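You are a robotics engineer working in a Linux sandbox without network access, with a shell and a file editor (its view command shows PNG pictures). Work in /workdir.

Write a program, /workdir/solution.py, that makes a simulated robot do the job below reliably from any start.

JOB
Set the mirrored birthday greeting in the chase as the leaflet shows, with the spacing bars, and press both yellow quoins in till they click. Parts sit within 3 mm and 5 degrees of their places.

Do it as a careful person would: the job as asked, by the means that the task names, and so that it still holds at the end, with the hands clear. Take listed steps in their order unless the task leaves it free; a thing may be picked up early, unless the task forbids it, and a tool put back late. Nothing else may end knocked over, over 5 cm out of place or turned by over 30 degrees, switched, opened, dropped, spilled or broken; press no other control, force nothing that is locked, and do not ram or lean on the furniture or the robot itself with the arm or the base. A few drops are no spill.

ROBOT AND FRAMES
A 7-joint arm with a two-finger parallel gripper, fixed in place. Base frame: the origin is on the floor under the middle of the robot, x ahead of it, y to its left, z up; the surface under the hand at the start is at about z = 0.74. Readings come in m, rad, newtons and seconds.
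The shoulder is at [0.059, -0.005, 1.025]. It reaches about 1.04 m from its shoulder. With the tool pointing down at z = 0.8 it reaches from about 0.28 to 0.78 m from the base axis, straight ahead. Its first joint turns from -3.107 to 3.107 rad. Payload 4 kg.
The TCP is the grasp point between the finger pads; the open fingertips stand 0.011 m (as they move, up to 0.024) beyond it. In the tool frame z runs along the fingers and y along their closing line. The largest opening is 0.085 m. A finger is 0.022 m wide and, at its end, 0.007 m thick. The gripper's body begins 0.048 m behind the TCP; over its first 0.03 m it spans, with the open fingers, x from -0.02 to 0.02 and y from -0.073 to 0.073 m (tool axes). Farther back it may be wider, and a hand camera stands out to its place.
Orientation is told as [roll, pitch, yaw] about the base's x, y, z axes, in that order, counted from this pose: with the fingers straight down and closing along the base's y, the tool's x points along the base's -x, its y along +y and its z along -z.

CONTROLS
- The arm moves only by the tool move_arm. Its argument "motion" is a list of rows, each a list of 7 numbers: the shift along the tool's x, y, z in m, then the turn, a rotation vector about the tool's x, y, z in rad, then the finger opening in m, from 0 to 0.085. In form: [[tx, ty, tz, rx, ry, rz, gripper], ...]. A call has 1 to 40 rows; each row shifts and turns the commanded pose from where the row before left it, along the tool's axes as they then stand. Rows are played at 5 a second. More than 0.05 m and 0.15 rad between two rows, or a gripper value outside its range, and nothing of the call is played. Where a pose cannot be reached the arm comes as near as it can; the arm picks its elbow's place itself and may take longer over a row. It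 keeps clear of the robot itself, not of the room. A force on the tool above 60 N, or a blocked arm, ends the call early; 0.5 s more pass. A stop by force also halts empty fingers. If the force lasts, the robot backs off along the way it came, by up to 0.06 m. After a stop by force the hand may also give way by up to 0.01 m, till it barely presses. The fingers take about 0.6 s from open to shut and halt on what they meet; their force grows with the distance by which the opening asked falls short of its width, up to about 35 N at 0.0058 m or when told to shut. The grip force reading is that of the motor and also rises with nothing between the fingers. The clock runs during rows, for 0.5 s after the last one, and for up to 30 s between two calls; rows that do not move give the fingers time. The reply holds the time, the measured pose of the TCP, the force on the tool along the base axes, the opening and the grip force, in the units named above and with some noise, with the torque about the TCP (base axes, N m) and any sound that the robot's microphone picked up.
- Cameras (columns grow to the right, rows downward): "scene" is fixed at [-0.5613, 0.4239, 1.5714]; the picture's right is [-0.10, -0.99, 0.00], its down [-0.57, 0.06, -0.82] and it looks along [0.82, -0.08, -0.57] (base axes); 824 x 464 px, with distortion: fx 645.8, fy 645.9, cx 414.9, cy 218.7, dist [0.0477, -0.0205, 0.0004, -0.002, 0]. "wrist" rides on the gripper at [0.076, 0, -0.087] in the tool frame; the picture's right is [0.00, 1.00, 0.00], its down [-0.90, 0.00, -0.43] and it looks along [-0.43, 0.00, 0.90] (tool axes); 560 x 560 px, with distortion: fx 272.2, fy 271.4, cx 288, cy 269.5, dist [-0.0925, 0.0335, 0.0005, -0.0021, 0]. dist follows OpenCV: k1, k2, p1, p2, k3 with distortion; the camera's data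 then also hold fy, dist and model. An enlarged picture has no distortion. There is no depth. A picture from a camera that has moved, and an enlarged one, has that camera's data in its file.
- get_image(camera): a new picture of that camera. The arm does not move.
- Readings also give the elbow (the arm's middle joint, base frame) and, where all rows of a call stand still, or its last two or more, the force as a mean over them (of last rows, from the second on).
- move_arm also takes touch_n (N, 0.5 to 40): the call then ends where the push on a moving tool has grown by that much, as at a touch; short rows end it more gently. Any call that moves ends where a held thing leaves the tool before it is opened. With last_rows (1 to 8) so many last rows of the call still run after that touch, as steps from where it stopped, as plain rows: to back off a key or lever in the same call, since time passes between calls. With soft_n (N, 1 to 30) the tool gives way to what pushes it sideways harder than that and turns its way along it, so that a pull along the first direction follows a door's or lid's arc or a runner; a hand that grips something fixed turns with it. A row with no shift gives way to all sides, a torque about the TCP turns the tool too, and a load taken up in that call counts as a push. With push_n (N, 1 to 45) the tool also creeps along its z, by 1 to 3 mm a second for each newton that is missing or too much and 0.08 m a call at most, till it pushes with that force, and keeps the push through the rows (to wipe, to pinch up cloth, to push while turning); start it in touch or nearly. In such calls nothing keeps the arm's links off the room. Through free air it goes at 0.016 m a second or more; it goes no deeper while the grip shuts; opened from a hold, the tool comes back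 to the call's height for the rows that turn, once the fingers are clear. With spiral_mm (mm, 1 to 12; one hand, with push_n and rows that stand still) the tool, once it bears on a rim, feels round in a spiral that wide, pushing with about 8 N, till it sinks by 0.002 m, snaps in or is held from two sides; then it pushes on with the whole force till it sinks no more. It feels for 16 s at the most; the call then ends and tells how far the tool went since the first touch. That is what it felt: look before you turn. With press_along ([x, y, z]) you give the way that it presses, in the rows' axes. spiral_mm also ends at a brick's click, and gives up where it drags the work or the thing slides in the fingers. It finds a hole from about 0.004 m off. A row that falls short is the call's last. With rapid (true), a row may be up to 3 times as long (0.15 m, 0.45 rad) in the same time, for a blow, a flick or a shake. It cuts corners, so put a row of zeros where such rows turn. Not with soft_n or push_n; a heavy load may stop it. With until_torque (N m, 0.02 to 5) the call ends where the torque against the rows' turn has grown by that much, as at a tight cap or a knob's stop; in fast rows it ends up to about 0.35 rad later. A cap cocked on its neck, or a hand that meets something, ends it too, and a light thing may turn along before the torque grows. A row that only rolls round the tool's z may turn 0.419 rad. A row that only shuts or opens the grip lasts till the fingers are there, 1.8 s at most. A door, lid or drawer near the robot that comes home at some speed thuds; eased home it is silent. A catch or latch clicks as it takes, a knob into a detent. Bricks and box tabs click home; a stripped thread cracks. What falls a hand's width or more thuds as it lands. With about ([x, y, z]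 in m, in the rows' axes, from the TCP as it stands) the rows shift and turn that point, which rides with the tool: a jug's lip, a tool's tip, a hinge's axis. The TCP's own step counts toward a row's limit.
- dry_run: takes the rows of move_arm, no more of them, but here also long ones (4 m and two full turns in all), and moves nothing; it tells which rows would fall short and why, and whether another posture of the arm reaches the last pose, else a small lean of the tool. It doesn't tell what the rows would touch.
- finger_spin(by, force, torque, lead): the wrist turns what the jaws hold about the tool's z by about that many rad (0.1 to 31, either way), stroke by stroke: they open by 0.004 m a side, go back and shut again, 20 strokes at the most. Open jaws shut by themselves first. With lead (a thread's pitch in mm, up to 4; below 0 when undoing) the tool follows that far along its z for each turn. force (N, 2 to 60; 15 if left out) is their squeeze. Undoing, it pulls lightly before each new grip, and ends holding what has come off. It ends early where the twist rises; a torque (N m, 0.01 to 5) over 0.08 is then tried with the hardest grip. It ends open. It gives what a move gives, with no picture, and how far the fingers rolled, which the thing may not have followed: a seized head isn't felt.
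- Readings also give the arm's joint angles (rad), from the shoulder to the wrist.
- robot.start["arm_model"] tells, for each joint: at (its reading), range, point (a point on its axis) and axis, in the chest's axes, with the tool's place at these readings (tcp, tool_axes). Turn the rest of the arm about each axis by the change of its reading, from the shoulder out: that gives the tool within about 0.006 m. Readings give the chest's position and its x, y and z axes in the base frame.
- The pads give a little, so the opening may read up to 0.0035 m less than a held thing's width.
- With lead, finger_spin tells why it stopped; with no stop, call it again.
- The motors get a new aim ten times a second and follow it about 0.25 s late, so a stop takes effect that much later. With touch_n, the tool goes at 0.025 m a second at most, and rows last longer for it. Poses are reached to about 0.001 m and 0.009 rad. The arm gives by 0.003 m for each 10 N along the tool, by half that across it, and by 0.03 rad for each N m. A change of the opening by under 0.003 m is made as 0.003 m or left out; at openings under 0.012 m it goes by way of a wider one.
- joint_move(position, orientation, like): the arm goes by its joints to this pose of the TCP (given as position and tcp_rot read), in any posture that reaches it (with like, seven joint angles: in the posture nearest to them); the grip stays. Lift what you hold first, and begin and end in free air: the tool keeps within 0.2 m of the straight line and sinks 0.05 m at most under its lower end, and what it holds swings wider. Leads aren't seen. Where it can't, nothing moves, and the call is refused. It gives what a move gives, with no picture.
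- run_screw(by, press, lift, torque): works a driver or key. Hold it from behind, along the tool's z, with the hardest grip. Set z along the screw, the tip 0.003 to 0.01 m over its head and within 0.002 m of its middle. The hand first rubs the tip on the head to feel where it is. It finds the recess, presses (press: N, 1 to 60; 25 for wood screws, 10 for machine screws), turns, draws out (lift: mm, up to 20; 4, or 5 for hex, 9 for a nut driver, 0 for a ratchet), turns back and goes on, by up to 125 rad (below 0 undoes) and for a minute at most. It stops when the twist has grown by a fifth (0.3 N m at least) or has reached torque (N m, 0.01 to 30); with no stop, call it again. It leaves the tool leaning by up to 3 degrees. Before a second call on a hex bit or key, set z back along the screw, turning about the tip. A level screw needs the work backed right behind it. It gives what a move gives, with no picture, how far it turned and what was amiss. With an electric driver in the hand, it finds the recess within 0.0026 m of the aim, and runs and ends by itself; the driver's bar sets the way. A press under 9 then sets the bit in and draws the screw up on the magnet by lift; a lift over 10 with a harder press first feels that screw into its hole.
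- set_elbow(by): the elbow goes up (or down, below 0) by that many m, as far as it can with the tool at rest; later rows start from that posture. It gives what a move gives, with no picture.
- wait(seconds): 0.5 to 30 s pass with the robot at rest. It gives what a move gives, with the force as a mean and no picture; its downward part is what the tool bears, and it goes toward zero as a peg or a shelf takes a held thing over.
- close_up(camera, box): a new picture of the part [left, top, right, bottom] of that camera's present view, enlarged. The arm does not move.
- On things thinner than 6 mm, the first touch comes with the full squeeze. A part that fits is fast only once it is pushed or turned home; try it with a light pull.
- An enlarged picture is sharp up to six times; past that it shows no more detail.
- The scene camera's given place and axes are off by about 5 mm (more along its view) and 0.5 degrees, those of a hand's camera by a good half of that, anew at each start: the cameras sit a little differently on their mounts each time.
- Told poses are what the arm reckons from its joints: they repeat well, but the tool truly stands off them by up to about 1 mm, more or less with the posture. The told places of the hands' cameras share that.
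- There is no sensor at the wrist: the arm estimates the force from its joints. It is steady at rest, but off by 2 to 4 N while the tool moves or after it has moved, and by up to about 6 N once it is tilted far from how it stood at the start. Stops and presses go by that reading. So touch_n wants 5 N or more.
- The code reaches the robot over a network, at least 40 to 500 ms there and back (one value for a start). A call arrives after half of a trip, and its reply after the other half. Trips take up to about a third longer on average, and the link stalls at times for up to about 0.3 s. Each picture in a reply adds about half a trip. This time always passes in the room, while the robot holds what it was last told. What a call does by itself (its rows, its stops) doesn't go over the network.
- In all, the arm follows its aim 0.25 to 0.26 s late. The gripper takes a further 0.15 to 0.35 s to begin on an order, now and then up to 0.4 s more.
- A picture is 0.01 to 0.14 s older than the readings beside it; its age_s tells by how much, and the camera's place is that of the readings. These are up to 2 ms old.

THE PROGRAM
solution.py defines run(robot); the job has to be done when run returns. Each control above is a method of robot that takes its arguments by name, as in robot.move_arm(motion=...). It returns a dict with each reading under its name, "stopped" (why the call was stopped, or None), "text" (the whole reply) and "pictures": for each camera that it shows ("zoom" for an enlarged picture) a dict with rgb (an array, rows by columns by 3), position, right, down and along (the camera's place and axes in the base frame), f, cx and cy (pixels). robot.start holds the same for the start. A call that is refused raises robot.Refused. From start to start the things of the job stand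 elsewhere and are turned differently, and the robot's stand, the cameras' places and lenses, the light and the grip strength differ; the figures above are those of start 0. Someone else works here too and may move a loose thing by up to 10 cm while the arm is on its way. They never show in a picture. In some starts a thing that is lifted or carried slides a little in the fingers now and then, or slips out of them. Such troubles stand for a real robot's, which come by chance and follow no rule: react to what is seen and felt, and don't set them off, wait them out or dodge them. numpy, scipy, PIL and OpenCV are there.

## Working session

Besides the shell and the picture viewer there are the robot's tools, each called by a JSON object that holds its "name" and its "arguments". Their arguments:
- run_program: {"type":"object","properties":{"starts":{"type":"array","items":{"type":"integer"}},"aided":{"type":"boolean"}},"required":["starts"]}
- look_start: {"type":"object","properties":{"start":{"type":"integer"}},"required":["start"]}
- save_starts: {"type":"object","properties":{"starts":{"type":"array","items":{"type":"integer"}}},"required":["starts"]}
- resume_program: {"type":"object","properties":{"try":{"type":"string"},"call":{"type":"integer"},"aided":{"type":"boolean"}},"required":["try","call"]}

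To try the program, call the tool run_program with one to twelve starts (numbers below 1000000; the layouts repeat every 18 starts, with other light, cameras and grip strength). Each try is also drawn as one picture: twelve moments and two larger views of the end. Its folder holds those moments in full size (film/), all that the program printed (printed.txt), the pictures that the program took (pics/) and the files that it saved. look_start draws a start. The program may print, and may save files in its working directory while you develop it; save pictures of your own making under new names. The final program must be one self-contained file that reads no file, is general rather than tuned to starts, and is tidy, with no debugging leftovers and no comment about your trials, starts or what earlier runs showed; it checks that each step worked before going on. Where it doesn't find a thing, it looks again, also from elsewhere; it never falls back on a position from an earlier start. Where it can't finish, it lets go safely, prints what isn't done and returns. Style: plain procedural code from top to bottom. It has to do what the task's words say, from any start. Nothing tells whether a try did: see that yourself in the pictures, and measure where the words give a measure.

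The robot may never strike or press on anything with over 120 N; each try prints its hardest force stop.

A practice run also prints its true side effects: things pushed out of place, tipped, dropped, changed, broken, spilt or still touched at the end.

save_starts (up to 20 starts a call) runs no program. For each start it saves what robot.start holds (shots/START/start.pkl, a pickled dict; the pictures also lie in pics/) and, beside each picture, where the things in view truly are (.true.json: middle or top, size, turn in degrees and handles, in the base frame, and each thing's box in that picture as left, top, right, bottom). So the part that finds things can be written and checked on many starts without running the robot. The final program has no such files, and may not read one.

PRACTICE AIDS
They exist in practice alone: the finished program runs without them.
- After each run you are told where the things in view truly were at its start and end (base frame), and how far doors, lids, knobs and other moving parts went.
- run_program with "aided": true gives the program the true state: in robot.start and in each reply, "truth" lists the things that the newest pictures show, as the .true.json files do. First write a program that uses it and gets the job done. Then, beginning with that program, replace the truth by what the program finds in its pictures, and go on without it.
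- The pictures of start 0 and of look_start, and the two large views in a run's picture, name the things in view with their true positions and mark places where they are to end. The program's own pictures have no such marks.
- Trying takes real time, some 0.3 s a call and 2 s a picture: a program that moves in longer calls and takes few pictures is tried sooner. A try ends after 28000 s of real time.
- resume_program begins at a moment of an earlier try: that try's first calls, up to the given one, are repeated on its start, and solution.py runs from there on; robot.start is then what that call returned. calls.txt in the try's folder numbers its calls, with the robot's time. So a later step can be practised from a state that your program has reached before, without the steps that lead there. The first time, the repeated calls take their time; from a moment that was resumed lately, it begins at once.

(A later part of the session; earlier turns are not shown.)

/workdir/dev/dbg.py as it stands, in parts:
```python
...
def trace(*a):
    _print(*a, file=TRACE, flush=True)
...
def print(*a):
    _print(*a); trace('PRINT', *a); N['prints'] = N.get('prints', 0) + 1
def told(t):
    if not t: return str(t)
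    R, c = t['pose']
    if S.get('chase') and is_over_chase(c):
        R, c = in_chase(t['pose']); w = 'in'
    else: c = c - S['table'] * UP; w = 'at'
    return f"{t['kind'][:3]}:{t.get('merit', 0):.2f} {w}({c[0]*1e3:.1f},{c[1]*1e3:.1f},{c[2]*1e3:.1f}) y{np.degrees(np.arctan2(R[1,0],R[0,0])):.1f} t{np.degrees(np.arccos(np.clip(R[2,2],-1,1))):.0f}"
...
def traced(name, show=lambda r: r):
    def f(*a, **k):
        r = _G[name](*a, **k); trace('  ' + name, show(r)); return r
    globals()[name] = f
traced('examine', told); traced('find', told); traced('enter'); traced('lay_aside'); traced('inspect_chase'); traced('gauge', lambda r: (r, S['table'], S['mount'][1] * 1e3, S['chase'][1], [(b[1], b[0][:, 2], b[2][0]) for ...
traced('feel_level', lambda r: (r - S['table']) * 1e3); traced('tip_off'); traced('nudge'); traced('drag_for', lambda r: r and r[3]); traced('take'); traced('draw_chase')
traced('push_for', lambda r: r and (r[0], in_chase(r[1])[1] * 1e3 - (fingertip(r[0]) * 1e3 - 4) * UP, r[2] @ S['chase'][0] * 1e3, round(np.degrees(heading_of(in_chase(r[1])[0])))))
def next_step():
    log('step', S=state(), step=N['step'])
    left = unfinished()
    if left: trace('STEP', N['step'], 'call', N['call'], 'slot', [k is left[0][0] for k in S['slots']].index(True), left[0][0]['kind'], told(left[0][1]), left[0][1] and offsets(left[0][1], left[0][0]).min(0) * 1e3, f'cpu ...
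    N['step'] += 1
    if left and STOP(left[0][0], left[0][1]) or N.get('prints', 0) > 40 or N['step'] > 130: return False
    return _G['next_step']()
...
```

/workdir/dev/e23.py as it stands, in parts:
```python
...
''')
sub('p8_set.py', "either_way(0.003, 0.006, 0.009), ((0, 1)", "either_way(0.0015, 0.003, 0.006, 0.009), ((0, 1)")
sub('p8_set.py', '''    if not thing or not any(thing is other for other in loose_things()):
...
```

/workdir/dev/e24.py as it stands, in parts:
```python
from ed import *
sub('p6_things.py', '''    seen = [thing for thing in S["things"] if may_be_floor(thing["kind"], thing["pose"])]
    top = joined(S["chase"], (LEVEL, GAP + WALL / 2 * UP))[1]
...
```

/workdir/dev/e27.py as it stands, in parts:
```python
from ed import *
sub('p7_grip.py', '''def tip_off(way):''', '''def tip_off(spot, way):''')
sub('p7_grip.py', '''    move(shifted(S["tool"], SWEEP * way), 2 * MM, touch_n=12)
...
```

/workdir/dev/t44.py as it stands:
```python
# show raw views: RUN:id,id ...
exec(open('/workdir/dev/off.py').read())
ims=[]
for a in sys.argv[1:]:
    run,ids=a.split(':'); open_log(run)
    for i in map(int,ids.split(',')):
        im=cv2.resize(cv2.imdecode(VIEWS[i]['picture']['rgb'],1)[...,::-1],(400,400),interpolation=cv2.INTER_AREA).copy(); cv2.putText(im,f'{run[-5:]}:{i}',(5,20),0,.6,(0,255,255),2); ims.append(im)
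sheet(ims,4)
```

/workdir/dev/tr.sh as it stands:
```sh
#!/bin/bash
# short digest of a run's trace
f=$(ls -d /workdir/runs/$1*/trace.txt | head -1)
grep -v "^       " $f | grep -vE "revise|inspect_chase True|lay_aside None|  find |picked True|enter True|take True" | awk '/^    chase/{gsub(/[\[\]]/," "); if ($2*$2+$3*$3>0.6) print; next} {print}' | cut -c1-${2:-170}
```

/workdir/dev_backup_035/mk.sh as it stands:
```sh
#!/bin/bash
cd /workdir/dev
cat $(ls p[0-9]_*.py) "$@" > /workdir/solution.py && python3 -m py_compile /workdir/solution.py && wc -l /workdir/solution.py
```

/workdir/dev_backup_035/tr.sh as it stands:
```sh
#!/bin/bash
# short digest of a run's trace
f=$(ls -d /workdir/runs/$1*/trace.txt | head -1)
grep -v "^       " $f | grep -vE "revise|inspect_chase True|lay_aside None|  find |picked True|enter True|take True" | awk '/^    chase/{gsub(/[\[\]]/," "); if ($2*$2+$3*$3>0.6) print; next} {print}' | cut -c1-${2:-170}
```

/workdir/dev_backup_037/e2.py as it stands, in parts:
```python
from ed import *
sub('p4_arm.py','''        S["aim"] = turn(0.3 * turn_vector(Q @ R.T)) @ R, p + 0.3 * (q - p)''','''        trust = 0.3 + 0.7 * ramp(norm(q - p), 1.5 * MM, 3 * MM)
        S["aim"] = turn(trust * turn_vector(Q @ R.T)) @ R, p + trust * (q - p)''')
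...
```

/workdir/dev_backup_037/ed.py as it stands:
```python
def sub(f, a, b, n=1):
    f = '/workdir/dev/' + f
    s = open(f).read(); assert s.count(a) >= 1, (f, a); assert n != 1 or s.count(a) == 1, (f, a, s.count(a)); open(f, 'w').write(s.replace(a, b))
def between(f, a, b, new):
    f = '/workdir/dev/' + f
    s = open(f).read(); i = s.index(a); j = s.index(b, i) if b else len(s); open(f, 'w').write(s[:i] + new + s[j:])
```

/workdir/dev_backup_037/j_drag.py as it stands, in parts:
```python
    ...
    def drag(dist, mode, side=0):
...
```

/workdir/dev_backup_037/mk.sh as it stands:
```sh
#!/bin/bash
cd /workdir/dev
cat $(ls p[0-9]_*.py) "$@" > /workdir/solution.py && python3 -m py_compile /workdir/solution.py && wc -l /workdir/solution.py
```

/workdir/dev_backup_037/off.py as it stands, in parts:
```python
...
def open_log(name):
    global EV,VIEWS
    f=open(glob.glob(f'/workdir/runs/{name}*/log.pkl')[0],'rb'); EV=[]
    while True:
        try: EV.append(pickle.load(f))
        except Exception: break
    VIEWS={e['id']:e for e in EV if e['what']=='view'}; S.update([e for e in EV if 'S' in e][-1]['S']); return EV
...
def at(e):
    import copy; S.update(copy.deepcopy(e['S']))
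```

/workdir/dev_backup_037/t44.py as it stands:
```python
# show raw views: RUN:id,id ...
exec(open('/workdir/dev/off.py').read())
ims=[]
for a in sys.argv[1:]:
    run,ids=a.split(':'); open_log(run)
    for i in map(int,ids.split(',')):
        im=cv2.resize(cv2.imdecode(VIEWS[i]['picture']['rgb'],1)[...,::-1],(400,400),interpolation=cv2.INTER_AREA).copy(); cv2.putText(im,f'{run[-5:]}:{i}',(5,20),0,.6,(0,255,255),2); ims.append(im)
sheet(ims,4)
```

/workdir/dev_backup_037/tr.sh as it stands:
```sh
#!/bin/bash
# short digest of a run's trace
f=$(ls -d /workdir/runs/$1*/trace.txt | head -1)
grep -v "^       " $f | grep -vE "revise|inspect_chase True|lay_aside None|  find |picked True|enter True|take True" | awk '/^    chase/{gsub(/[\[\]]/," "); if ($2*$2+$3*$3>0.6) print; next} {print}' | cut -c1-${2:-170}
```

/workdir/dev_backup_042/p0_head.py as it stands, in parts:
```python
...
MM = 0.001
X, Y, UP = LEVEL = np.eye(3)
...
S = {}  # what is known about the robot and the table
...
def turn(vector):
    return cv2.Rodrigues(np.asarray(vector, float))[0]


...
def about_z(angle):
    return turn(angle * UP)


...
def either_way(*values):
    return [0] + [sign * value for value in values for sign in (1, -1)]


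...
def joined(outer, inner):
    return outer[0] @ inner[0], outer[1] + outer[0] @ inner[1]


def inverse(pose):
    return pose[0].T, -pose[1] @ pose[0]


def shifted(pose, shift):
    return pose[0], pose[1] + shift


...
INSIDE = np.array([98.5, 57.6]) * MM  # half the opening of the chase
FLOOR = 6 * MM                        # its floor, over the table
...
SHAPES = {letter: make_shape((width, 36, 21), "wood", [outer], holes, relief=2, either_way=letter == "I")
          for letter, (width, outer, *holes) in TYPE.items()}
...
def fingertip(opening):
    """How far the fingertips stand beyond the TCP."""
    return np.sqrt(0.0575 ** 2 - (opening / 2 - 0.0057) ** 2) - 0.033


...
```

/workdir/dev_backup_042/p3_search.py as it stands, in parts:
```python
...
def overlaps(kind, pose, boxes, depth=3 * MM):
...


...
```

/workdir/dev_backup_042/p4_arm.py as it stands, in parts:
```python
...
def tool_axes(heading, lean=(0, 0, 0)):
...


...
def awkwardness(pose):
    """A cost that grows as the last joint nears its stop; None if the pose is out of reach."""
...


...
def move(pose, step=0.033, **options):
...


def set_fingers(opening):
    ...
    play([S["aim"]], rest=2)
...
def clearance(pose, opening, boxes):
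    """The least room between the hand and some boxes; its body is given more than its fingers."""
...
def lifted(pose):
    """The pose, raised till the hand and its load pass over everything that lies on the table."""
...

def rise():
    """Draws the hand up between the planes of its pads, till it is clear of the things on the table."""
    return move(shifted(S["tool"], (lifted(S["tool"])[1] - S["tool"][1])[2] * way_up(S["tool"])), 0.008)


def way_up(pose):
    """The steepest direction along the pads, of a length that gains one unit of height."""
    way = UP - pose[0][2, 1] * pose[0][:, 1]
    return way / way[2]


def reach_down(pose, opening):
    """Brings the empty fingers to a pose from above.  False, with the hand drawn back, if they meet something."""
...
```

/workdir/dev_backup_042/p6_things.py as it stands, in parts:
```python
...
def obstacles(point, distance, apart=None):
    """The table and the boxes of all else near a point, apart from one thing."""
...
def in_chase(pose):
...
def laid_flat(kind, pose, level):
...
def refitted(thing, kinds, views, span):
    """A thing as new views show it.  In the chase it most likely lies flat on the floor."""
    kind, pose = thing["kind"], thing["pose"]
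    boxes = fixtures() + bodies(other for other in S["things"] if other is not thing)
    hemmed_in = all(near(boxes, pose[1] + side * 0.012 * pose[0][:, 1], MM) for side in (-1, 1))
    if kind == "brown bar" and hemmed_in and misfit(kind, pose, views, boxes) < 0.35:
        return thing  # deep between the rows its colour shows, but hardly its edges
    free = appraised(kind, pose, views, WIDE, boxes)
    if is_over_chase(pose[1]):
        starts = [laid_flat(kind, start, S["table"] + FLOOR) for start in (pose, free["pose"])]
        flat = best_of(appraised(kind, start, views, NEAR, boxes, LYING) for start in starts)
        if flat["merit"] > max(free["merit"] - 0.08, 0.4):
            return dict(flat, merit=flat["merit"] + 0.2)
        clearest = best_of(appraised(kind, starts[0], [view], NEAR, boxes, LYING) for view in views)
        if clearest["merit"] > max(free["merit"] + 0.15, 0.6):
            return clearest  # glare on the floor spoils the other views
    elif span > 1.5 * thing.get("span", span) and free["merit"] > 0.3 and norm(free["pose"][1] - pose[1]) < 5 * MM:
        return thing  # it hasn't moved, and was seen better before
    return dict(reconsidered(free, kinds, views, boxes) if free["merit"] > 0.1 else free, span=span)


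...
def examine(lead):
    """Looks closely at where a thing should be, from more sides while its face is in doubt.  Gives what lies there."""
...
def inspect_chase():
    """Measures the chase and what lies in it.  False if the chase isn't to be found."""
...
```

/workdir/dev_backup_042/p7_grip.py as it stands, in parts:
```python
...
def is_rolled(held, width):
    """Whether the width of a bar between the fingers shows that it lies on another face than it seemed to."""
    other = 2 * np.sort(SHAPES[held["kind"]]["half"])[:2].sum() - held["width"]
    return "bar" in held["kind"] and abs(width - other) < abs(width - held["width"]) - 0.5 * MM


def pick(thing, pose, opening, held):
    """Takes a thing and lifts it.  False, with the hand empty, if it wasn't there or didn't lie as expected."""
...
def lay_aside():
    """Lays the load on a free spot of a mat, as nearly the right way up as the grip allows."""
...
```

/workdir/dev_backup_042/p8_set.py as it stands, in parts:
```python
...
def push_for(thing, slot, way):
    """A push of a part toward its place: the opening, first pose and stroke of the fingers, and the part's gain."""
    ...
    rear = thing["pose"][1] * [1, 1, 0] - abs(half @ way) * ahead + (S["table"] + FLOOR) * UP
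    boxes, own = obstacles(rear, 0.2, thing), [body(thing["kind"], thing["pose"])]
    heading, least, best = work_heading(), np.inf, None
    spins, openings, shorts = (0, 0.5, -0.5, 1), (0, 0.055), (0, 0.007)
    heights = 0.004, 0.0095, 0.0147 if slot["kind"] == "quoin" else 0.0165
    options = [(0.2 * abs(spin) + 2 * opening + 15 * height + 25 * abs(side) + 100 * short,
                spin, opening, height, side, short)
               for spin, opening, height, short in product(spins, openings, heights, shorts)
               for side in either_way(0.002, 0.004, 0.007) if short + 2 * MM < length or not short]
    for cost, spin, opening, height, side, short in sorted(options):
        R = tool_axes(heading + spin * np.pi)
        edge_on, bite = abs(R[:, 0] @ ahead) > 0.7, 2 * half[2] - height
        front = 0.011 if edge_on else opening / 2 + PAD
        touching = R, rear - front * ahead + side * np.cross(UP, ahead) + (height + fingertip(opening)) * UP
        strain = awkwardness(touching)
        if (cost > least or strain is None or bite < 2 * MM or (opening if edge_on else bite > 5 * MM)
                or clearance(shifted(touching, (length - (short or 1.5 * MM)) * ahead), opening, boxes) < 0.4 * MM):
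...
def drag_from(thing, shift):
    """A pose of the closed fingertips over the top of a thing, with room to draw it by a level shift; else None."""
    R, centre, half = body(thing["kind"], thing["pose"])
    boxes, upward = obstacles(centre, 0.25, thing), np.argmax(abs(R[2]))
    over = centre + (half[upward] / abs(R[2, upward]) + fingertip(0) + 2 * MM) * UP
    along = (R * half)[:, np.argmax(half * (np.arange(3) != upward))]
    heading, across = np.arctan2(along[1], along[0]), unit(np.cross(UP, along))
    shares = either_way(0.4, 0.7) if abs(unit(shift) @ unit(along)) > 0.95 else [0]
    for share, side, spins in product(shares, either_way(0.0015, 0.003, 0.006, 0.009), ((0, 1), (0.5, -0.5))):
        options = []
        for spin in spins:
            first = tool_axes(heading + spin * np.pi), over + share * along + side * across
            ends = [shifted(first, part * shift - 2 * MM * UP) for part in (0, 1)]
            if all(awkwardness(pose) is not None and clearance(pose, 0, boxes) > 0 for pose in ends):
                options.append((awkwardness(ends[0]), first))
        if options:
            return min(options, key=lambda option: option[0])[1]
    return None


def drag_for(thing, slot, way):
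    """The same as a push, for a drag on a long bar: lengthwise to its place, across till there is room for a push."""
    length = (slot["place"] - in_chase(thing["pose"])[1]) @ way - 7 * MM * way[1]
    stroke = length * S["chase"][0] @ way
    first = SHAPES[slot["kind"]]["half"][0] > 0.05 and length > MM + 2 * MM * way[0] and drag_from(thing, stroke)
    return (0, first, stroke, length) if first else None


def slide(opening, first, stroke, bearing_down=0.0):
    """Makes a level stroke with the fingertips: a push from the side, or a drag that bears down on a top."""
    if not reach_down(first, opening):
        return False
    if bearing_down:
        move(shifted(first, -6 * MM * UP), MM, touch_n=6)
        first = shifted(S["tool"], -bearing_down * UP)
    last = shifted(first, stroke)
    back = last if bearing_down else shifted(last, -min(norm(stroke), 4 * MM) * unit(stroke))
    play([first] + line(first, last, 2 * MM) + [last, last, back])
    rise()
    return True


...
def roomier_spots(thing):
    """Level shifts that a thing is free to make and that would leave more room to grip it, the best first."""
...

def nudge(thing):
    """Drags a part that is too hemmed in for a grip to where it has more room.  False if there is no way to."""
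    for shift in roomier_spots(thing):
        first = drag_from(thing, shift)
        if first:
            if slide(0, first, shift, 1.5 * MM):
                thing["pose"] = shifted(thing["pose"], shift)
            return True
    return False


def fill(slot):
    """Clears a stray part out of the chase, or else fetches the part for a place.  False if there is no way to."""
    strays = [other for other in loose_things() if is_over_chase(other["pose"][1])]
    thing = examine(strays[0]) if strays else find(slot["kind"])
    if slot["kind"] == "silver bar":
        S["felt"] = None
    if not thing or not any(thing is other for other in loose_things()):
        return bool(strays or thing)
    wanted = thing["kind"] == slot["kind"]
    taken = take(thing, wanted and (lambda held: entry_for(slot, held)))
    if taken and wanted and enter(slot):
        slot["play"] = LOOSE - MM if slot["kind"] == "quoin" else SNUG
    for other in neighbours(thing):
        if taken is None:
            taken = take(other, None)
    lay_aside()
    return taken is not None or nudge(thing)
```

View /workdir/v/a.png

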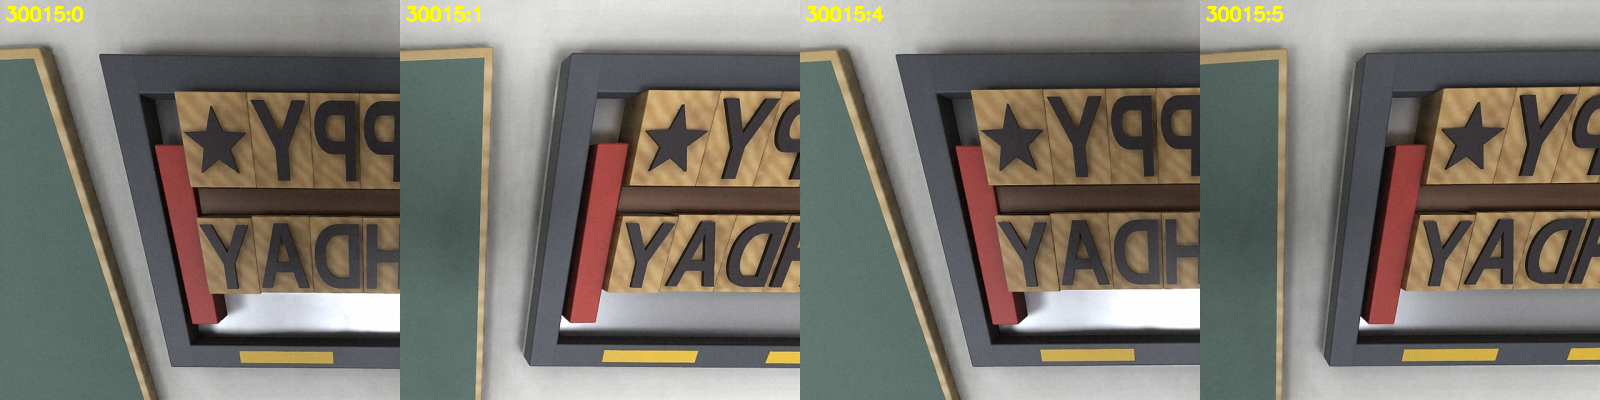

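```bash
cd /workdir/dev; cat > j_lip.py <<'EOF'
RES=('042_start30015',40)
def BODY(robot):
    for roll, depth in ((0.35, 3.2), (0.55, 3.2), (0.2, 3.2)):
        thing = next(t for t in S['things'] if t['kind'] == 'red bar')
        thing = examine(thing); print(told(thing))
        c = in_chase(thing['pose'])[1]
        R = tool_axes(np.pi / 2, roll * Y); z = R[:, 2]; across = turn(roll * Y) @ X
        width = 0.014 * np.cos(roll) + 0.014 * np.sin(roll) * 0.6
        edge = np.array([c[0] - 0.007, -0.0395, 0.012])
        tip = edge + depth * MM * z + width / 2 * across
        pose = joined(S['chase'], (R, tip - fingertip(width) * z))
        pose = min(((pose[0] @ about_z(s), pose[1]) for s in (0, np.pi)), key=lambda p: awkwardness(p) or 9)
        print('z', z, 'clear', clearance(pose, width, obstacles(pose[1], 0.2, thing)) * 1e3)
        ok = reach_down(pose, width + 0.006); print('down', ok, (in_chase(S['tool'])[1] - in_chase(pose)[1]) * 1e3, S['reply']['ft_force'])
        if not ok: continue
        w = set_fingers(0); print('width', w, S['reply']['grip_force'], S['reply']['ft_force'], (in_chase(S['tool'])[1] - in_chase(pose)[1]) * 1e3)
        S['things'] = [o for o in S['things'] if o is not thing]
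        S['held'] = dict(kind='red bar', pose=joined(inverse(S['tool']), thing['pose']), width=0.014, askew=roll)
        rise(); print('risen', S['reply']['width'], bool(S['held']))
        if S['held']:
            lay_aside(); inspect_chase()
            for _ in range(6): next_step()
            break
        inspect_chase()
EOF
./mk.sh dbg.py j_lip.py
```

```text
2165 /workdir/solution.py
```

{"name": "resume_program", "arguments": {"try": "042_start30015", "call": 798, "aided": true}}

```text
start 30015: the program ran to its end; ended at 1861 s after 33 calls; force stops 0; side effects: none; picture: runs/044_start30015/film.png
truly, at the start (base frame, m): steel chase middle [0.445, 0.358, 0.75], turned -47.0 degrees; star block middle [0.579, -0.038, 0.752], turned 175.0 degrees; letter h block middle [0.158, 0.503, 0.761], turned 38.0 degrees; letter a block middle [0.112, 0.527, 0.761], turned -43.0 degrees; letter p block middle [0.241, 0.318, 0.75], turned 90.0 degrees; letter p block middle [0.526, -0.005, 0.752], turned 12.0 degrees; letter y block middle [0.29, 0.525, 0.761], turned -135.0 degrees; star block middle [0.373, 0.515, 0.761], turned -24.0 degrees; letter b block middle [0.358, 0.572, 0.758], turned -63.0 degrees; letter i block middle [0.216, 0.562, 0.761], turned 136.0 degrees; letter r block middle [0.537, 0.096, 0.761], turned -87.0 degrees; letter t block middle [0.113, 0.456, 0.758], turned 175.0 degrees; letter h block middle [0.272, 0.639, 0.761], turned 141.0 degrees; letter d block middle [0.513, 0.158, 0.761], turned 98.0 degrees; letter a block middle [0.289, 0.433, 0.761], turned -42.0 degrees; letter y block middle [0.196, 0.409, 0.761], turned 155.0 degrees
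truly, at the end (base frame, m): steel chase middle [0.445, 0.358, 0.75], turned -48.0 degrees; star block middle [0.531, 0.323, 0.758], turned -48.0 degrees; letter h block middle [0.512, 0.343, 0.758], turned -48.0 degrees; letter a block middle [0.495, 0.362, 0.758], turned -48.0 degrees; letter p block middle [0.465, 0.395, 0.758], turned -48.0 degrees; letter p block middle [0.479, 0.379, 0.758], turned -48.0 degrees; letter y block middle [0.392, 0.403, 0.758], turned -50.0 degrees; star block middle [0.43, 0.433, 0.758], turned -48.0 degrees; letter b block middle [0.498, 0.287, 0.758], turned -48.0 degrees; letter i block middle [0.486, 0.3, 0.758], turned -48.0 degrees; letter r block middle [0.474, 0.313, 0.758], turned -47.0 degrees; letter t block middle [0.46, 0.329, 0.758], turned -47.0 degrees; letter h block middle [0.445, 0.345, 0.758], turned -47.0 degrees; letter d block middle [0.428, 0.363, 0.758], turned -47.0 degrees; letter a block middle [0.41, 0.382, 0.758], turned -47.0 degrees; letter y block middle [0.449, 0.412, 0.758], turned -48.0 degrees
red:0.95 in(-88.0,-3.1,4.0) y40.8 t90
z [-0.34  0.   -0.94] clear -0.774882771564879
down True [-0.71 -0.08  0.09] [0.5, -1.8, -0.5]
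width 0.0148 31.5 [-0.4, -0.4, 0.7] [-0.43  0.07  0.59]
The red bar slipped out of the fingers.
risen 0.0 False
red:0.81 in(-90.9,-5.8,3.5) y-178.5 t87
z [-0.52  0.   -0.85] clear -2.0766423838322368
down False [27.6   0.47 44.36] [0.1, -1.4, -2.4]
red:0.98 in(-91.0,-5.5,4.0) y32.4 t90
z [-0.2   0.   -0.98] clear -1.1362130490919826
down True [-0.31 -0.4  -0.2 ] [1.1, -0.8, 1.2]
width 0.0 25.7 [3.5, -1.9, 7.3] [2.52 1.35 4.5 ]
The red bar slipped out of the fingers.
risen 0.0 False
steps 40 calls 831 views 10 cpu 6
```

```bash
cd /workdir/dev; sed -i 's/for roll, depth in ((0.35, 3.2), (0.55, 3.2), (0.2, 3.2)):/for roll, depth in ((0.35, 3.2), (0.35, 3.2), (0.35, 3.8)):/; s/        rise(); print(.risen/        move(shifted(S["tool"], 0.04 * UP), 2 * MM); print('"'"'risen/' j_lip.py; grep -n risen j_lip.py; ./mk.sh dbg.py j_lip.py
```

```text
19:        move(shifted(S["tool"], 0.04 * UP), 2 * MM); print('risen', S['reply']['width'], bool(S['held']))
2165 /workdir/solution.py
```

{"name": "resume_program", "arguments": {"try": "042_start30015", "call": 798, "aided": true}}

```text
start 30015: the program ran to its end; ended at 2067 s after 123 calls; force stops 0; side effects: none; picture: runs/045_start30015/film.png
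truly, at the start (base frame, m): steel chase middle [0.445, 0.358, 0.75], turned -47.0 degrees; star block middle [0.579, -0.038, 0.752], turned 175.0 degrees; letter h block middle [0.158, 0.503, 0.761], turned 38.0 degrees; letter a block middle [0.112, 0.527, 0.761], turned -43.0 degrees; letter p block middle [0.241, 0.318, 0.75], turned 90.0 degrees; letter p block middle [0.526, -0.005, 0.752], turned 12.0 degrees; letter y block middle [0.29, 0.525, 0.761], turned -135.0 degrees; star block middle [0.373, 0.515, 0.761], turned -24.0 degrees; letter b block middle [0.358, 0.572, 0.758], turned -63.0 degrees; letter i block middle [0.216, 0.562, 0.761], turned 136.0 degrees; letter r block middle [0.537, 0.096, 0.761], turned -87.0 degrees; letter t block middle [0.113, 0.456, 0.758], turned 175.0 degrees; letter h block middle [0.272, 0.639, 0.761], turned 141.0 degrees; letter d block middle [0.513, 0.158, 0.761], turned 98.0 degrees; letter a block middle [0.289, 0.433, 0.761], turned -42.0 degrees; letter y block middle [0.196, 0.409, 0.761], turned 155.0 degrees
truly, at the end (base frame, m): steel chase middle [0.445, 0.358, 0.75], turned -47.0 degrees; star block middle [0.531, 0.323, 0.758], turned -47.0 degrees; letter h block middle [0.513, 0.343, 0.758], turned -47.0 degrees; letter a block middle [0.495, 0.362, 0.758], turned -47.0 degrees; letter p block middle [0.465, 0.395, 0.758], turned -47.0 degrees; letter p block middle [0.479, 0.379, 0.758], turned -47.0 degrees; letter y block middle [0.393, 0.402, 0.758], turned -47.0 degrees; star block middle [0.43, 0.433, 0.758], turned -47.0 degrees; letter b block middle [0.498, 0.287, 0.758], turned -47.0 degrees; letter i block middle [0.487, 0.3, 0.758], turned -47.0 degrees; letter r block middle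 [0.475, 0.313, 0.758], turned -47.0 degrees; letter t block middle [0.46, 0.329, 0.758], turned -47.0 degrees; letter h block middle [0.445, 0.345, 0.758], turned -47.0 degrees; letter d block middle [0.429, 0.363, 0.758], turned -47.0 degrees; letter a block middle [0.411, 0.382, 0.758], turned -47.0 degrees; letter y block middle [0.449, 0.412, 0.758], turned -47.0 degrees
red:0.94 in(-88.1,-3.1,4.0) y40.6 t90
z [-0.34  0.   -0.94] clear -0.7416141584850877
down True [-0.39 -0.28  0.29] [0.4, -1.1, -0.2]
width 0.0148 31.9 [0.3, -1.1, -0.4] [-0.34  0.36  0.69]
risen 0.0148 True
The red bar slipped out of the fingers.
steps 46 calls 921 views 34 cpu 17
```

```bash
cd /workdir/dev; grep -v "revise" ../runs/045_start30015/trace.txt | cut -c1-170 | sed -n '10,32p'; ./tr.sh 045 | tail -24;  python3 t44.py 045_start30015:2,3,4,5
```

```text
PRINT down True [-0.39 -0.28  0.29] [0.4, -1.1, -0.2]
       806 move 3 t 1810.7 p [-80.7 -39.1  29.9] F [0.3, -1.1, -0.4] w 0.0148 j [-0.16  0.34]  
PRINT width 0.0148 31.9 [0.3, -1.1, -0.4] [-0.34  0.36  0.69]
       807 move 21 t 1815.6 p [-81.6 -39.5  71.5] F [1.1, -0.2, -1.7] w 0.0148 j [-0.14  0.29]  
PRINT risen 0.0148 True
    load 2 True shift [ 0.84 -0.52  0.78] turn [-0.   -0.84  0.46]
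       809 move 6 t 1818.2 p [322.8 460.  812.5] F [1.3, 1.3, -1.7] w 0.0148 j [-0.2   0.34]  
       810 move 17 touch_n=6 t 1822.7 p [323.1 459.  782.3] F [1.9, -0.7, -0.7] w 0.0148 j [-0.2   0.36] stopped in row 17: the force on the tool changed by as much as wa
       811 move 3 t 1824.3 p [323.1 459.  782.3] F [2.0, -0.6, -1.1] w 0.0256 j [-0.2   0.36]  
       812 move 5 t 1826.0 p [334.2 452.2 819.5] F [0.8, -0.5, -2.2] w 0.0256 j [-0.2   0.35]  
  lay_aside None
       813 move 17 t 1830.8 p [531.4 374.5 913.8] F [-1.3, 1.0, 0.1] w 0.0852 j [-0.34  1.48]  
       815 move 10 t 1833.8 p [421.5 273.5 913.7] F [0.9, 0.3, -0.8] w 0.0852 j [-0.39  1.46]  
    chase [-0.07  0.3 ] 0.01
  inspect_chase True
STEP 40 call 816 slot 16 red bar None None cpu 3
       817 move 15 t 1838.5 p [-75.5 -10.7 134.2] F [0.8, -0.4, 1.3] w 0.0852 j [-0.04  0.14]  
       819 move 11 t 1841.7 p [231.7 496.7 883.4] F [1.1, 0.4, 0.4] w 0.0852 j [-0.05 -0.22]  
  examine red:0.77 at(335.4,494.7,17.2) y14.1 t91
  find red:0.77 at(335.4,494.7,17.2) y14.1 t91
  pick red:0.77 at(335.4,494.7,17.2) y14.1 t91 lean 1 w 14 open 32 askew 0 tip [2. 0. 0.]
       821 move 7 t 1845.2 p [335.3 495.1 799.3] F [0.0, 1.2, 0.2] w 0.0316 j [-0.05 -0.06]  
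       822 move 7 touch_n=7 t 1847.3 p [334.6 494.5 779.8] F [0.1, -0.2, 0.4] w 0.0316 j [-0.04 -0.07]  
    load 7 True shift [0.24 0.45 1.11] turn [ 0.01 -0.39  0.03]
  tip_off None
STEP 41 call 835 slot 16 red bar None None cpu 5
  examine red:0.83 at(377.1,582.4,7.2) y36.5 t0
  pick red:0.83 at(377.1,582.4,7.2) y36.5 t0 lean 0 w 16 open 34 askew 0 tip [ 0. 38. -1.]
PRINT The red bar slipped out of the fingers.
  enter False
STEP 42 call 850 slot 16 red bar None None cpu 8
  examine None
  examine red:0.85 at(398.7,561.9,6.7) y57.0 t0
  pick red:0.85 at(398.7,561.9,6.7) y57.0 t0 lean 0 w 16 open 34 askew 0 tip [  0. -38.  -1.]
    load 20 True shift [ 0.7  -0.26 -0.56] turn [-0.    0.21 -0.42]
    load 21 True shift [-0.18  0.25 -0.84] turn [0.   1.17 0.15]
STEP 43 call 879 slot 16 red bar red:0.98 in(-89.5,-4.2,3.0) y0.7 t0 [ -0.4  -19.94   0.  ] cpu 12
  push_for (0.055, array([-85.47, -83.24,   9.5 ]), array([-0.  , 15.34,  0.  ]), 0)
STEP 44 call 887 slot 16 red bar red:1.06 in(-89.2,9.5,3.0) y-0.1 t0 [ 0.35 -6.15  0.  ] cpu 13
  push_for (0, array([-89.18, -45.03,   9.5 ]), array([-0.  ,  8.43,  0.  ]), -90)
STEP 45 call 895 slot 17 silver bar None None cpu 14
  examine sil:0.88 at(666.2,152.7,15.7) y134.0 t0
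  pick sil:0.88 at(666.2,152.7,15.7) y134.0 t0 lean 0 w 14 open 26 askew 0 tip [ 0.  0. -1.]
    load 30 True shift [0.88 0.87 1.22] turn [ 0.01 -1.87 -0.13]
    load 31 True shift [ 0.32 -0.14  1.01] turn [-0.   -0.11  0.02]
  feel_level 19.893006759731936
PRINT steps 46 calls 921 views 34 cpu 17
```

View /workdir/v/a.png

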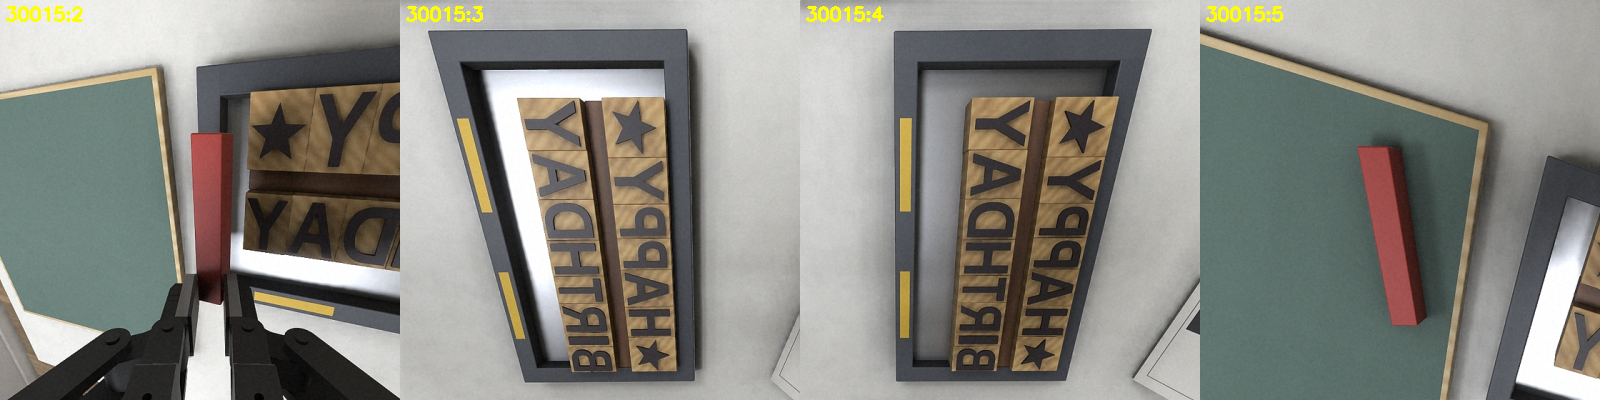

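```bash
cd /workdir/dev; cat > e29.py <<'EOF'
from ed import *
between('p4_arm.py', 'def rise():', 'def way_up', '''def rise():
    """Draws the hand up till it is clear of the things on the table; empty fingers go along their pads."""
    way = UP if S["held"] else way_up(S["tool"])
    return move(shifted(S["tool"], (lifted(S["tool"])[1] - S["tool"][1])[2] * way), 0.008)


''')
sub('p7_grip.py', '''    return "bar" in held["kind"] and abs(width - other) < abs(width - held["width"]) - 0.5 * MM''',
 '''    return "bar" in held["kind"] and held["askew"] < 0.2 and abs(width - other) < abs(width - held["width"]) - MM / 2''')
sub('p6_things.py', '''        starts = [laid_flat(kind, start, S["table"] + FLOOR) for start in (pose, free["pose"])]
''', '''        rolled = [(pose[0] @ turn(np.pi / 2 * Y), free["pose"][1])] * (kind == "red bar")
        starts = [laid_flat(kind, start, S["table"] + FLOOR) for start in (pose, free["pose"], *rolled)]
''')
sub('p8_set.py', 'shares = either_way(0.4, 0.7) if', 'shares = either_way(0.4, 0.7, 0.8) if')
between('p8_set.py', 'def drag_for(', 'def slide(', '''def drag_for(thing, slot, way):
    """The same as a push, for a drag on a bar: along the rows to its place, else till there is room for a push."""
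    goal = slot["place"] if way[0] else SHAPES[slot["kind"]]["half"] + (9.5 * MM - INSIDE[1]) * Y
    length = (goal - in_chase(thing["pose"])[1]) @ way
    stroke = length * S["chase"][0] @ way
    first = "bar" in slot["kind"] and length > (0.5 + 2.5 * way[0]) * MM and drag_from(thing, stroke)
    return (0, first, stroke, length) if first else None


''')
between('p8_set.py', 'def nudge(', 'def fill(', '''def drag(thing, shift):
    """Draws a loose thing along by its top.  False if there is no room for the fingers."""
    first = drag_from(thing, shift)
    if first and slide(0, first, shift, 1.5 * MM):
        thing["pose"] = shifted(thing["pose"], shift)
    return bool(first)


def pinch_out(thing):
    """Works on a red bar that has rolled into its channel on its side.  False if it isn't that, or can't be reached.

    Only a lip stands over the wall, so it is drawn out and off the wall till a leaning fingertip can dip in behind it.
    """
    kind, (R, centre) = thing["kind"], in_chase(thing["pose"])
    off = np.array([-87, -7, 4]) * MM - centre
    if kind != "red bar" or abs(R[2, 0]) < 0.98 or (abs(off) > [0.006, 0.03, 0.002]).any():
        return False
    if off[0] > 2.8 * MM or abs(off[1]) > 5 * MM:
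        shift = S["chase"][0] @ (off * [1, 1, 0])
        return not overlaps(kind, shifted(thing["pose"], shift), obstacles(thing["pose"][1], 0.1, thing)) and drag(
            thing, shift)
    tip = np.array([centre[0] - 0.6 * MM, -0.041, 6.2 * MM])
    leaning = [tool_axes(heading, 0.35 * Y) for heading in (np.pi / 2, -np.pi / 2)]
    poses = [joined(S["chase"], (Q, tip - fingertip(0.016) * Q[:, 2])) for Q in leaning]
    pose = min((pose for pose in poses if awkwardness(pose) is not None), key=awkwardness, default=None)
    if pose:
        load = joined(inverse(pose), thing["pose"])
        pick(thing, pose, 0.022, {"kind": kind, "pose": load, "width": 0.014, "askew": 0.35})
        lay_aside()
    return bool(pose)


''')
sub('p8_set.py', '''    return taken is not None or nudge(thing)''', '''    return taken is not None or pinch_out(thing) or any(drag(thing, shift) for shift in roomier_spots(thing))''')
sub('dbg.py', "traced('nudge')", "traced('drag'); traced('pinch_out')")
EOF
python3 e29.py; awk 'length>120' p[0-9]_*.py; cat > t59.py <<'EOF'
exec(open('/workdir/dev/off.py').read())
open_log('042_start30010'); e=[e for e in EV if e['what']=='step' and e['step']==41][0]
for x in (-89.6,-90.5):
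  for y in (-15.6,-13,-11,-9.4,-8,-7,-6,-4,2,6.8,12):
    at(e); t=[t for t in S['things'] if t['kind']=='red bar'][0]; slot=S['slots'][16]
    t['pose']=joined(S['chase'],(LEVEL,np.array([x,y,3])*MM))
    p=push_for(t,slot,Y); d=drag_for(t,slot,Y)
    print(x,y,'push',p and round(p[3]*1e3,1),'drag',d and (round(d[3]*1e3,1),in_chase(d[1])[1]*1e3))
for x in (-88.6,-91.5):
  for y in (-15.6,-3,5,15):
    at(e); t=[t for t in S['things'] if t['kind']=='red bar'][0]
    t['pose']=joined(S['chase'],(turn(np.pi/2*Y),np.array([x,y,4])*MM))
    shift=S['chase'][0]@(np.array([-87-x,-7-y,0])*MM); f=drag_from(t,shift)
    print('rolled',x,y,f and in_chase(f)[1]*1e3, overlaps('red bar',shifted(t['pose'],shift),obstacles(t['pose'][1],0.1,t)))
EOF
python3 t59.py
```

```text
-89.6 -15.6 push None drag (np.float64(9.5), array([-86.6 , -49.2 ,  36.22]))
-89.6 -13 push None drag (np.float64(6.9), array([-86.6 , -46.6 ,  36.22]))
-89.6 -11 push None drag (np.float64(4.9), array([-89.6 , -44.6 ,  36.22]))
-89.6 -9.4 push None drag (np.float64(3.3), array([-89.6 , -43.  ,  36.22]))
-89.6 -8 push None drag (np.float64(1.9), array([-89.6 , -41.6 ,  36.22]))
-89.6 -7 push 15.6 drag (np.float64(0.9), array([-89.6 , -40.6 ,  36.22]))
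-89.6 -6 push 14.6 drag None
-89.6 -4 push 12.6 drag None
-89.6 2 push 6.6 drag None
-89.6 6.8 push None drag None
-89.6 12 push 3.6 drag None
-90.5 -15.6 push None drag (np.float64(9.5), array([-84.5 , -49.2 ,  36.22]))
-90.5 -13 push None drag (np.float64(6.9), array([-84.5 , -46.6 ,  36.22]))
-90.5 -11 push None drag (np.float64(4.9), array([-90.5 , -44.6 ,  36.22]))
-90.5 -9.4 push None drag (np.float64(3.3), array([-90.5 , -43.  ,  36.22]))
-90.5 -8 push None drag (np.float64(1.9), array([-90.5 , -41.6 ,  36.22]))
-90.5 -7 push 15.6 drag (np.float64(0.9), array([-90.5 , -40.6 ,  36.22]))
-90.5 -6 push 14.6 drag None
-90.5 -4 push 12.6 drag None
-90.5 2 push 6.6 drag None
-90.5 6.8 push None drag None
-90.5 12 push 3.6 drag None
rolled -88.6 -15.6 [-94.6  -15.6   38.22] False
rolled -88.6 -3 [-94.6   -3.    38.22] False
rolled -88.6 5 [-94.6    5.    38.22] False
rolled -88.6 15 [-94.6   15.    38.22] False
rolled -91.5 -15.6 [-97.5  -15.6   38.22] False
rolled -91.5 -3 [-97.5   -3.    38.22] False
rolled -91.5 5 [-97.5    5.    38.22] False
rolled -91.5 15 [-97.5   15.    38.22] False
```

```bash
cd /workdir/dev; sed -i 's/if short + 2 \* MM < length or not short\]/if short + MM < length or not short]/' p8_set.py; grep -B1 "^STEP 41 " ../runs/042_start30010/trace.txt | head -3 | cut -c1-150;  grep -E "^STEP 4[0-3] " ../runs/042_start30013/trace.txt | cut -c1-150
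cat > j_multi.py <<'EOF'
CANDS=[('042_start30015',40),('042_start30010',41),('042_start30013',42)]
_resume=resume
def resume(robot):
    global RES
    def time_of(run,step):
        L=open(f'/workdir/runs/{run}/trace.txt').read().split('\n'); i=[k for k,l in enumerate(L) if l.startswith(f'STEP {step} ')][0]
        return float([l for l in L[:i] if ' t ' in l and ' p [' in l][-1].split(' t ')[1].split()[0])
    RES=min(CANDS,key=lambda c:abs(time_of(*c)-robot.start['time_s'])); print(RES,time_of(*RES),robot.start['time_s'])
    _resume(robot); inspect_chase()
EOF
./mk.sh dbg.py j_multi.py
```

```text
  inspect_chase True
STEP 41 call 768 slot 16 red bar red:0.91 in(-88.7,-9.4,3.0) y179.9 t0 [  0.85 -25.03   0.  ] cpu 124
STEP 40 call 780 slot 16 red bar None None cpu 121
STEP 41 call 799 slot 16 red bar None None cpu 126
STEP 42 call 814 slot 16 red bar red:0.68 in(-89.5,5.2,5.4) y-179.5 t1 [ -0.24 -10.59   1.98] cpu 129
STEP 43 call 822 slot 16 red bar red:0.76 in(-90.9,6.2,3.0) y-180.0 t0 [-1.27 -9.35 -0.  ] cpu 131
2174 /workdir/solution.py
```

{"name": "resume_program", "arguments": {"try": "042_start30015", "call": 798, "aided": true}}

```text
start 30015: the program ran to its end; ended at 2402 s after 276 calls; force stops 0; side effects: none; picture: runs/046_start30015/film.png
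truly, at the start (base frame, m): steel chase middle [0.445, 0.358, 0.75], turned -47.0 degrees; star block middle [0.579, -0.038, 0.752], turned 175.0 degrees; letter h block middle [0.158, 0.503, 0.761], turned 38.0 degrees; letter a block middle [0.112, 0.527, 0.761], turned -43.0 degrees; letter p block middle [0.241, 0.318, 0.75], turned 90.0 degrees; letter p block middle [0.526, -0.005, 0.752], turned 12.0 degrees; letter y block middle [0.29, 0.525, 0.761], turned -135.0 degrees; star block middle [0.373, 0.515, 0.761], turned -24.0 degrees; letter b block middle [0.358, 0.572, 0.758], turned -63.0 degrees; letter i block middle [0.216, 0.562, 0.761], turned 136.0 degrees; letter r block middle [0.537, 0.096, 0.761], turned -87.0 degrees; letter t block middle [0.113, 0.456, 0.758], turned 175.0 degrees; letter h block middle [0.272, 0.639, 0.761], turned 141.0 degrees; letter d block middle [0.513, 0.158, 0.761], turned 98.0 degrees; letter a block middle [0.289, 0.433, 0.761], turned -42.0 degrees; letter y block middle [0.196, 0.409, 0.761], turned 155.0 degrees
truly, at the end (base frame, m): steel chase middle [0.445, 0.358, 0.75], turned -47.0 degrees; star block middle [0.531, 0.323, 0.758], turned -47.0 degrees; letter h block middle [0.513, 0.343, 0.758], turned -47.0 degrees; letter a block middle [0.495, 0.362, 0.758], turned -47.0 degrees; letter p block middle [0.465, 0.395, 0.758], turned -47.0 degrees; letter p block middle [0.479, 0.379, 0.758], turned -47.0 degrees; letter y block middle [0.393, 0.402, 0.758], turned -47.0 degrees; star block middle [0.43, 0.433, 0.758], turned -47.0 degrees; letter b block middle [0.498, 0.288, 0.758], turned -47.0 degrees; letter i block middle [0.487, 0.3, 0.758], turned -47.0 degrees; letter r block middle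 [0.475, 0.313, 0.758], turned -47.0 degrees; letter t block middle [0.46, 0.329, 0.758], turned -47.0 degrees; letter h block middle [0.445, 0.345, 0.758], turned -47.0 degrees; letter d block middle [0.429, 0.363, 0.758], turned -47.0 degrees; letter a block middle [0.411, 0.382, 0.758], turned -47.0 degrees; letter y block middle [0.449, 0.412, 0.758], turned -47.0 degrees
('042_start30015', 40) 1793.6 1793.8
The red bar slipped out of the fingers.
The red bar slipped out of the fingers.
The quoin slipped out of the fingers.
left: []
steps 58 calls 1074 views 78 cpu 51
```

{"name": "resume_program", "arguments": {"try": "042_start30010", "call": 768, "aided": true}}

```text
start 30010: the program ran to its end; ended at 1920 s after 168 calls; force stops 0; side effects: none; picture: runs/047_start30010/film.png
truly, at the start (base frame, m): steel chase middle [0.571, 0.286, 0.75], turned -135.0 degrees; star block middle [0.738, 0.068, 0.761], turned -9.0 degrees; letter h block middle [0.319, 0.509, 0.761], turned -52.0 degrees; letter a block middle [0.326, 0.597, 0.761], turned -49.0 degrees; letter p block middle [0.381, 0.411, 0.761], turned -112.0 degrees; letter p block middle [0.661, 0.059, 0.761], turned -58.0 degrees; letter y block middle [0.285, 0.397, 0.761], turned -80.0 degrees; star block middle [0.459, 0.436, 0.761], turned 165.0 degrees; letter b block middle [0.347, 0.363, 0.761], turned -164.0 degrees; letter i block middle [0.224, 0.497, 0.761], turned -76.0 degrees; letter r block middle [0.681, 0.01, 0.761], turned 135.0 degrees; letter t block middle [0.262, 0.456, 0.761], turned -41.0 degrees; letter h block middle [0.371, 0.641, 0.758], turned 170.0 degrees; letter d block middle [0.604, 0.101, 0.761], turned 117.0 degrees; letter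 a block middle [0.18, 0.524, 0.758], turned -109.0 degrees; letter y block middle [0.47, 0.535, 0.758], turned 127.0 degrees
truly, at the end (base frame, m): steel chase middle [0.508, 0.222, 0.75], turned -135.0 degrees; star block middle [0.583, 0.241, 0.758], turned -135.0 degrees; letter h block middle [0.497, 0.154, 0.758], turned -135.0 degrees; letter a block middle [0.531, 0.257, 0.758], turned -135.0 degrees; letter p block middle [0.546, 0.204, 0.758], turned -135.0 degrees; letter p block middle [0.532, 0.189, 0.758], turned -135.0 degrees; letter y block middle [0.563, 0.221, 0.758], turned -135.0 degrees; star block middle [0.478, 0.135, 0.758], turned -135.0 degrees; letter b block middle [0.44, 0.167, 0.758], turned -135.0 degrees; letter i block middle [0.453, 0.178, 0.758], turned -135.0 degrees; letter r block middle [0.465, 0.191, 0.758], turned -135.0 degrees; letter t block middle [0.48, 0.206, 0.758], turned -135.0 degrees; letter h block middle [0.496, 0.221, 0.758], turned -135.0 degrees; letter d block middle [0.513, 0.239, 0.758], turned -135.0 degrees; letter a block middle [0.515, 0.172, 0.758], turned -135.0 degrees; letter y block middle [0.55, 0.276, 0.758], turned -135.0 degrees
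('042_start30010', 41) 1591.7 1591.8
left: ['red bar', 'silver bar', 'quoin', 'quoin']
steps 60 calls 936 views 38 cpu 38
```

{"name": "resume_program", "arguments": {"try": "042_start30013", "call": 814, "aided": true}}

```text
start 30013: the program ran to its end; ended at 2709 s after 305 calls; force stops 0; side effects: none; picture: runs/048_start30013/film.png
truly, at the start (base frame, m): steel chase middle [0.492, -0.071, 0.75], turned -91.0 degrees; star block middle [0.344, -0.522, 0.752], turned -85.0 degrees; letter h block middle [0.504, 0.226, 0.761], turned -96.0 degrees; letter a block middle [0.402, 0.293, 0.761], turned -88.0 degrees; letter p block middle [0.576, 0.216, 0.761], turned -78.0 degrees; letter p block middle [0.306, -0.329, 0.752], turned 88.0 degrees; letter y block middle [0.573, 0.163, 0.761], turned -30.0 degrees; star block middle [0.506, 0.122, 0.761], turned -157.0 degrees; letter b block middle [0.568, 0.099, 0.761], turned -51.0 degrees; letter i block middle [0.484, 0.279, 0.761], turned -171.0 degrees; letter r block middle [0.314, -0.439, 0.752], turned -124.0 degrees; letter t block middle [0.55, 0.299, 0.761], turned 10.0 degrees; letter h block middle [0.629, 0.302, 0.752], turned -2.0 degrees; letter d block middle [0.41, -0.259, 0.761], turned -58.0 degrees; letter a block middle [0.434, 0.112, 0.761], turned 146.0 degrees; letter y block middle [0.45, 0.174, 0.761], turned 147.0 degrees
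truly, at the end (base frame, m): steel chase middle [0.492, -0.071, 0.75], turned -91.0 degrees; star block middle [0.533, -0.006, 0.758], turned -91.0 degrees; letter h block middle [0.53, -0.128, 0.758], turned -91.0 degrees; letter a block middle [0.484, -0.029, 0.758], turned -91.0 degrees; letter p block middle [0.532, -0.057, 0.758], turned -91.0 degrees; letter p block middle [0.531, -0.078, 0.758], turned -91.0 degrees; letter y block middle [0.532, -0.034, 0.758], turned -91.0 degrees; star block middle [0.53, -0.155, 0.758], turned -91.0 degrees; letter b block middle [0.482, -0.158, 0.758], turned -91.0 degrees; letter i block middle [0.482, -0.141, 0.758], turned 89.0 degrees; letter r block middle [0.482, -0.123, 0.758], turned -91.0 degrees; letter t block middle [0.483, -0.102, 0.758], turned -91.0 degrees; letter h block middle [0.483, -0.08, 0.758], turned -91.0 degrees; letter d block middle [0.484, -0.055, 0.758], turned -91.0 degrees; letter a block middle [0.531, -0.102, 0.758], turned -91.0 degrees; letter y block middle [0.485, -0.003, 0.758], turned -91.0 degrees
('042_start30013', 42) 1913.2 1913.5
The red bar slipped out of the fingers.
The red bar slipped out of the fingers.
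The red bar slipped out of the fingers.
The red bar slipped out of the fingers.
left: []
steps 63 calls 1119 views 95 cpu 176
```

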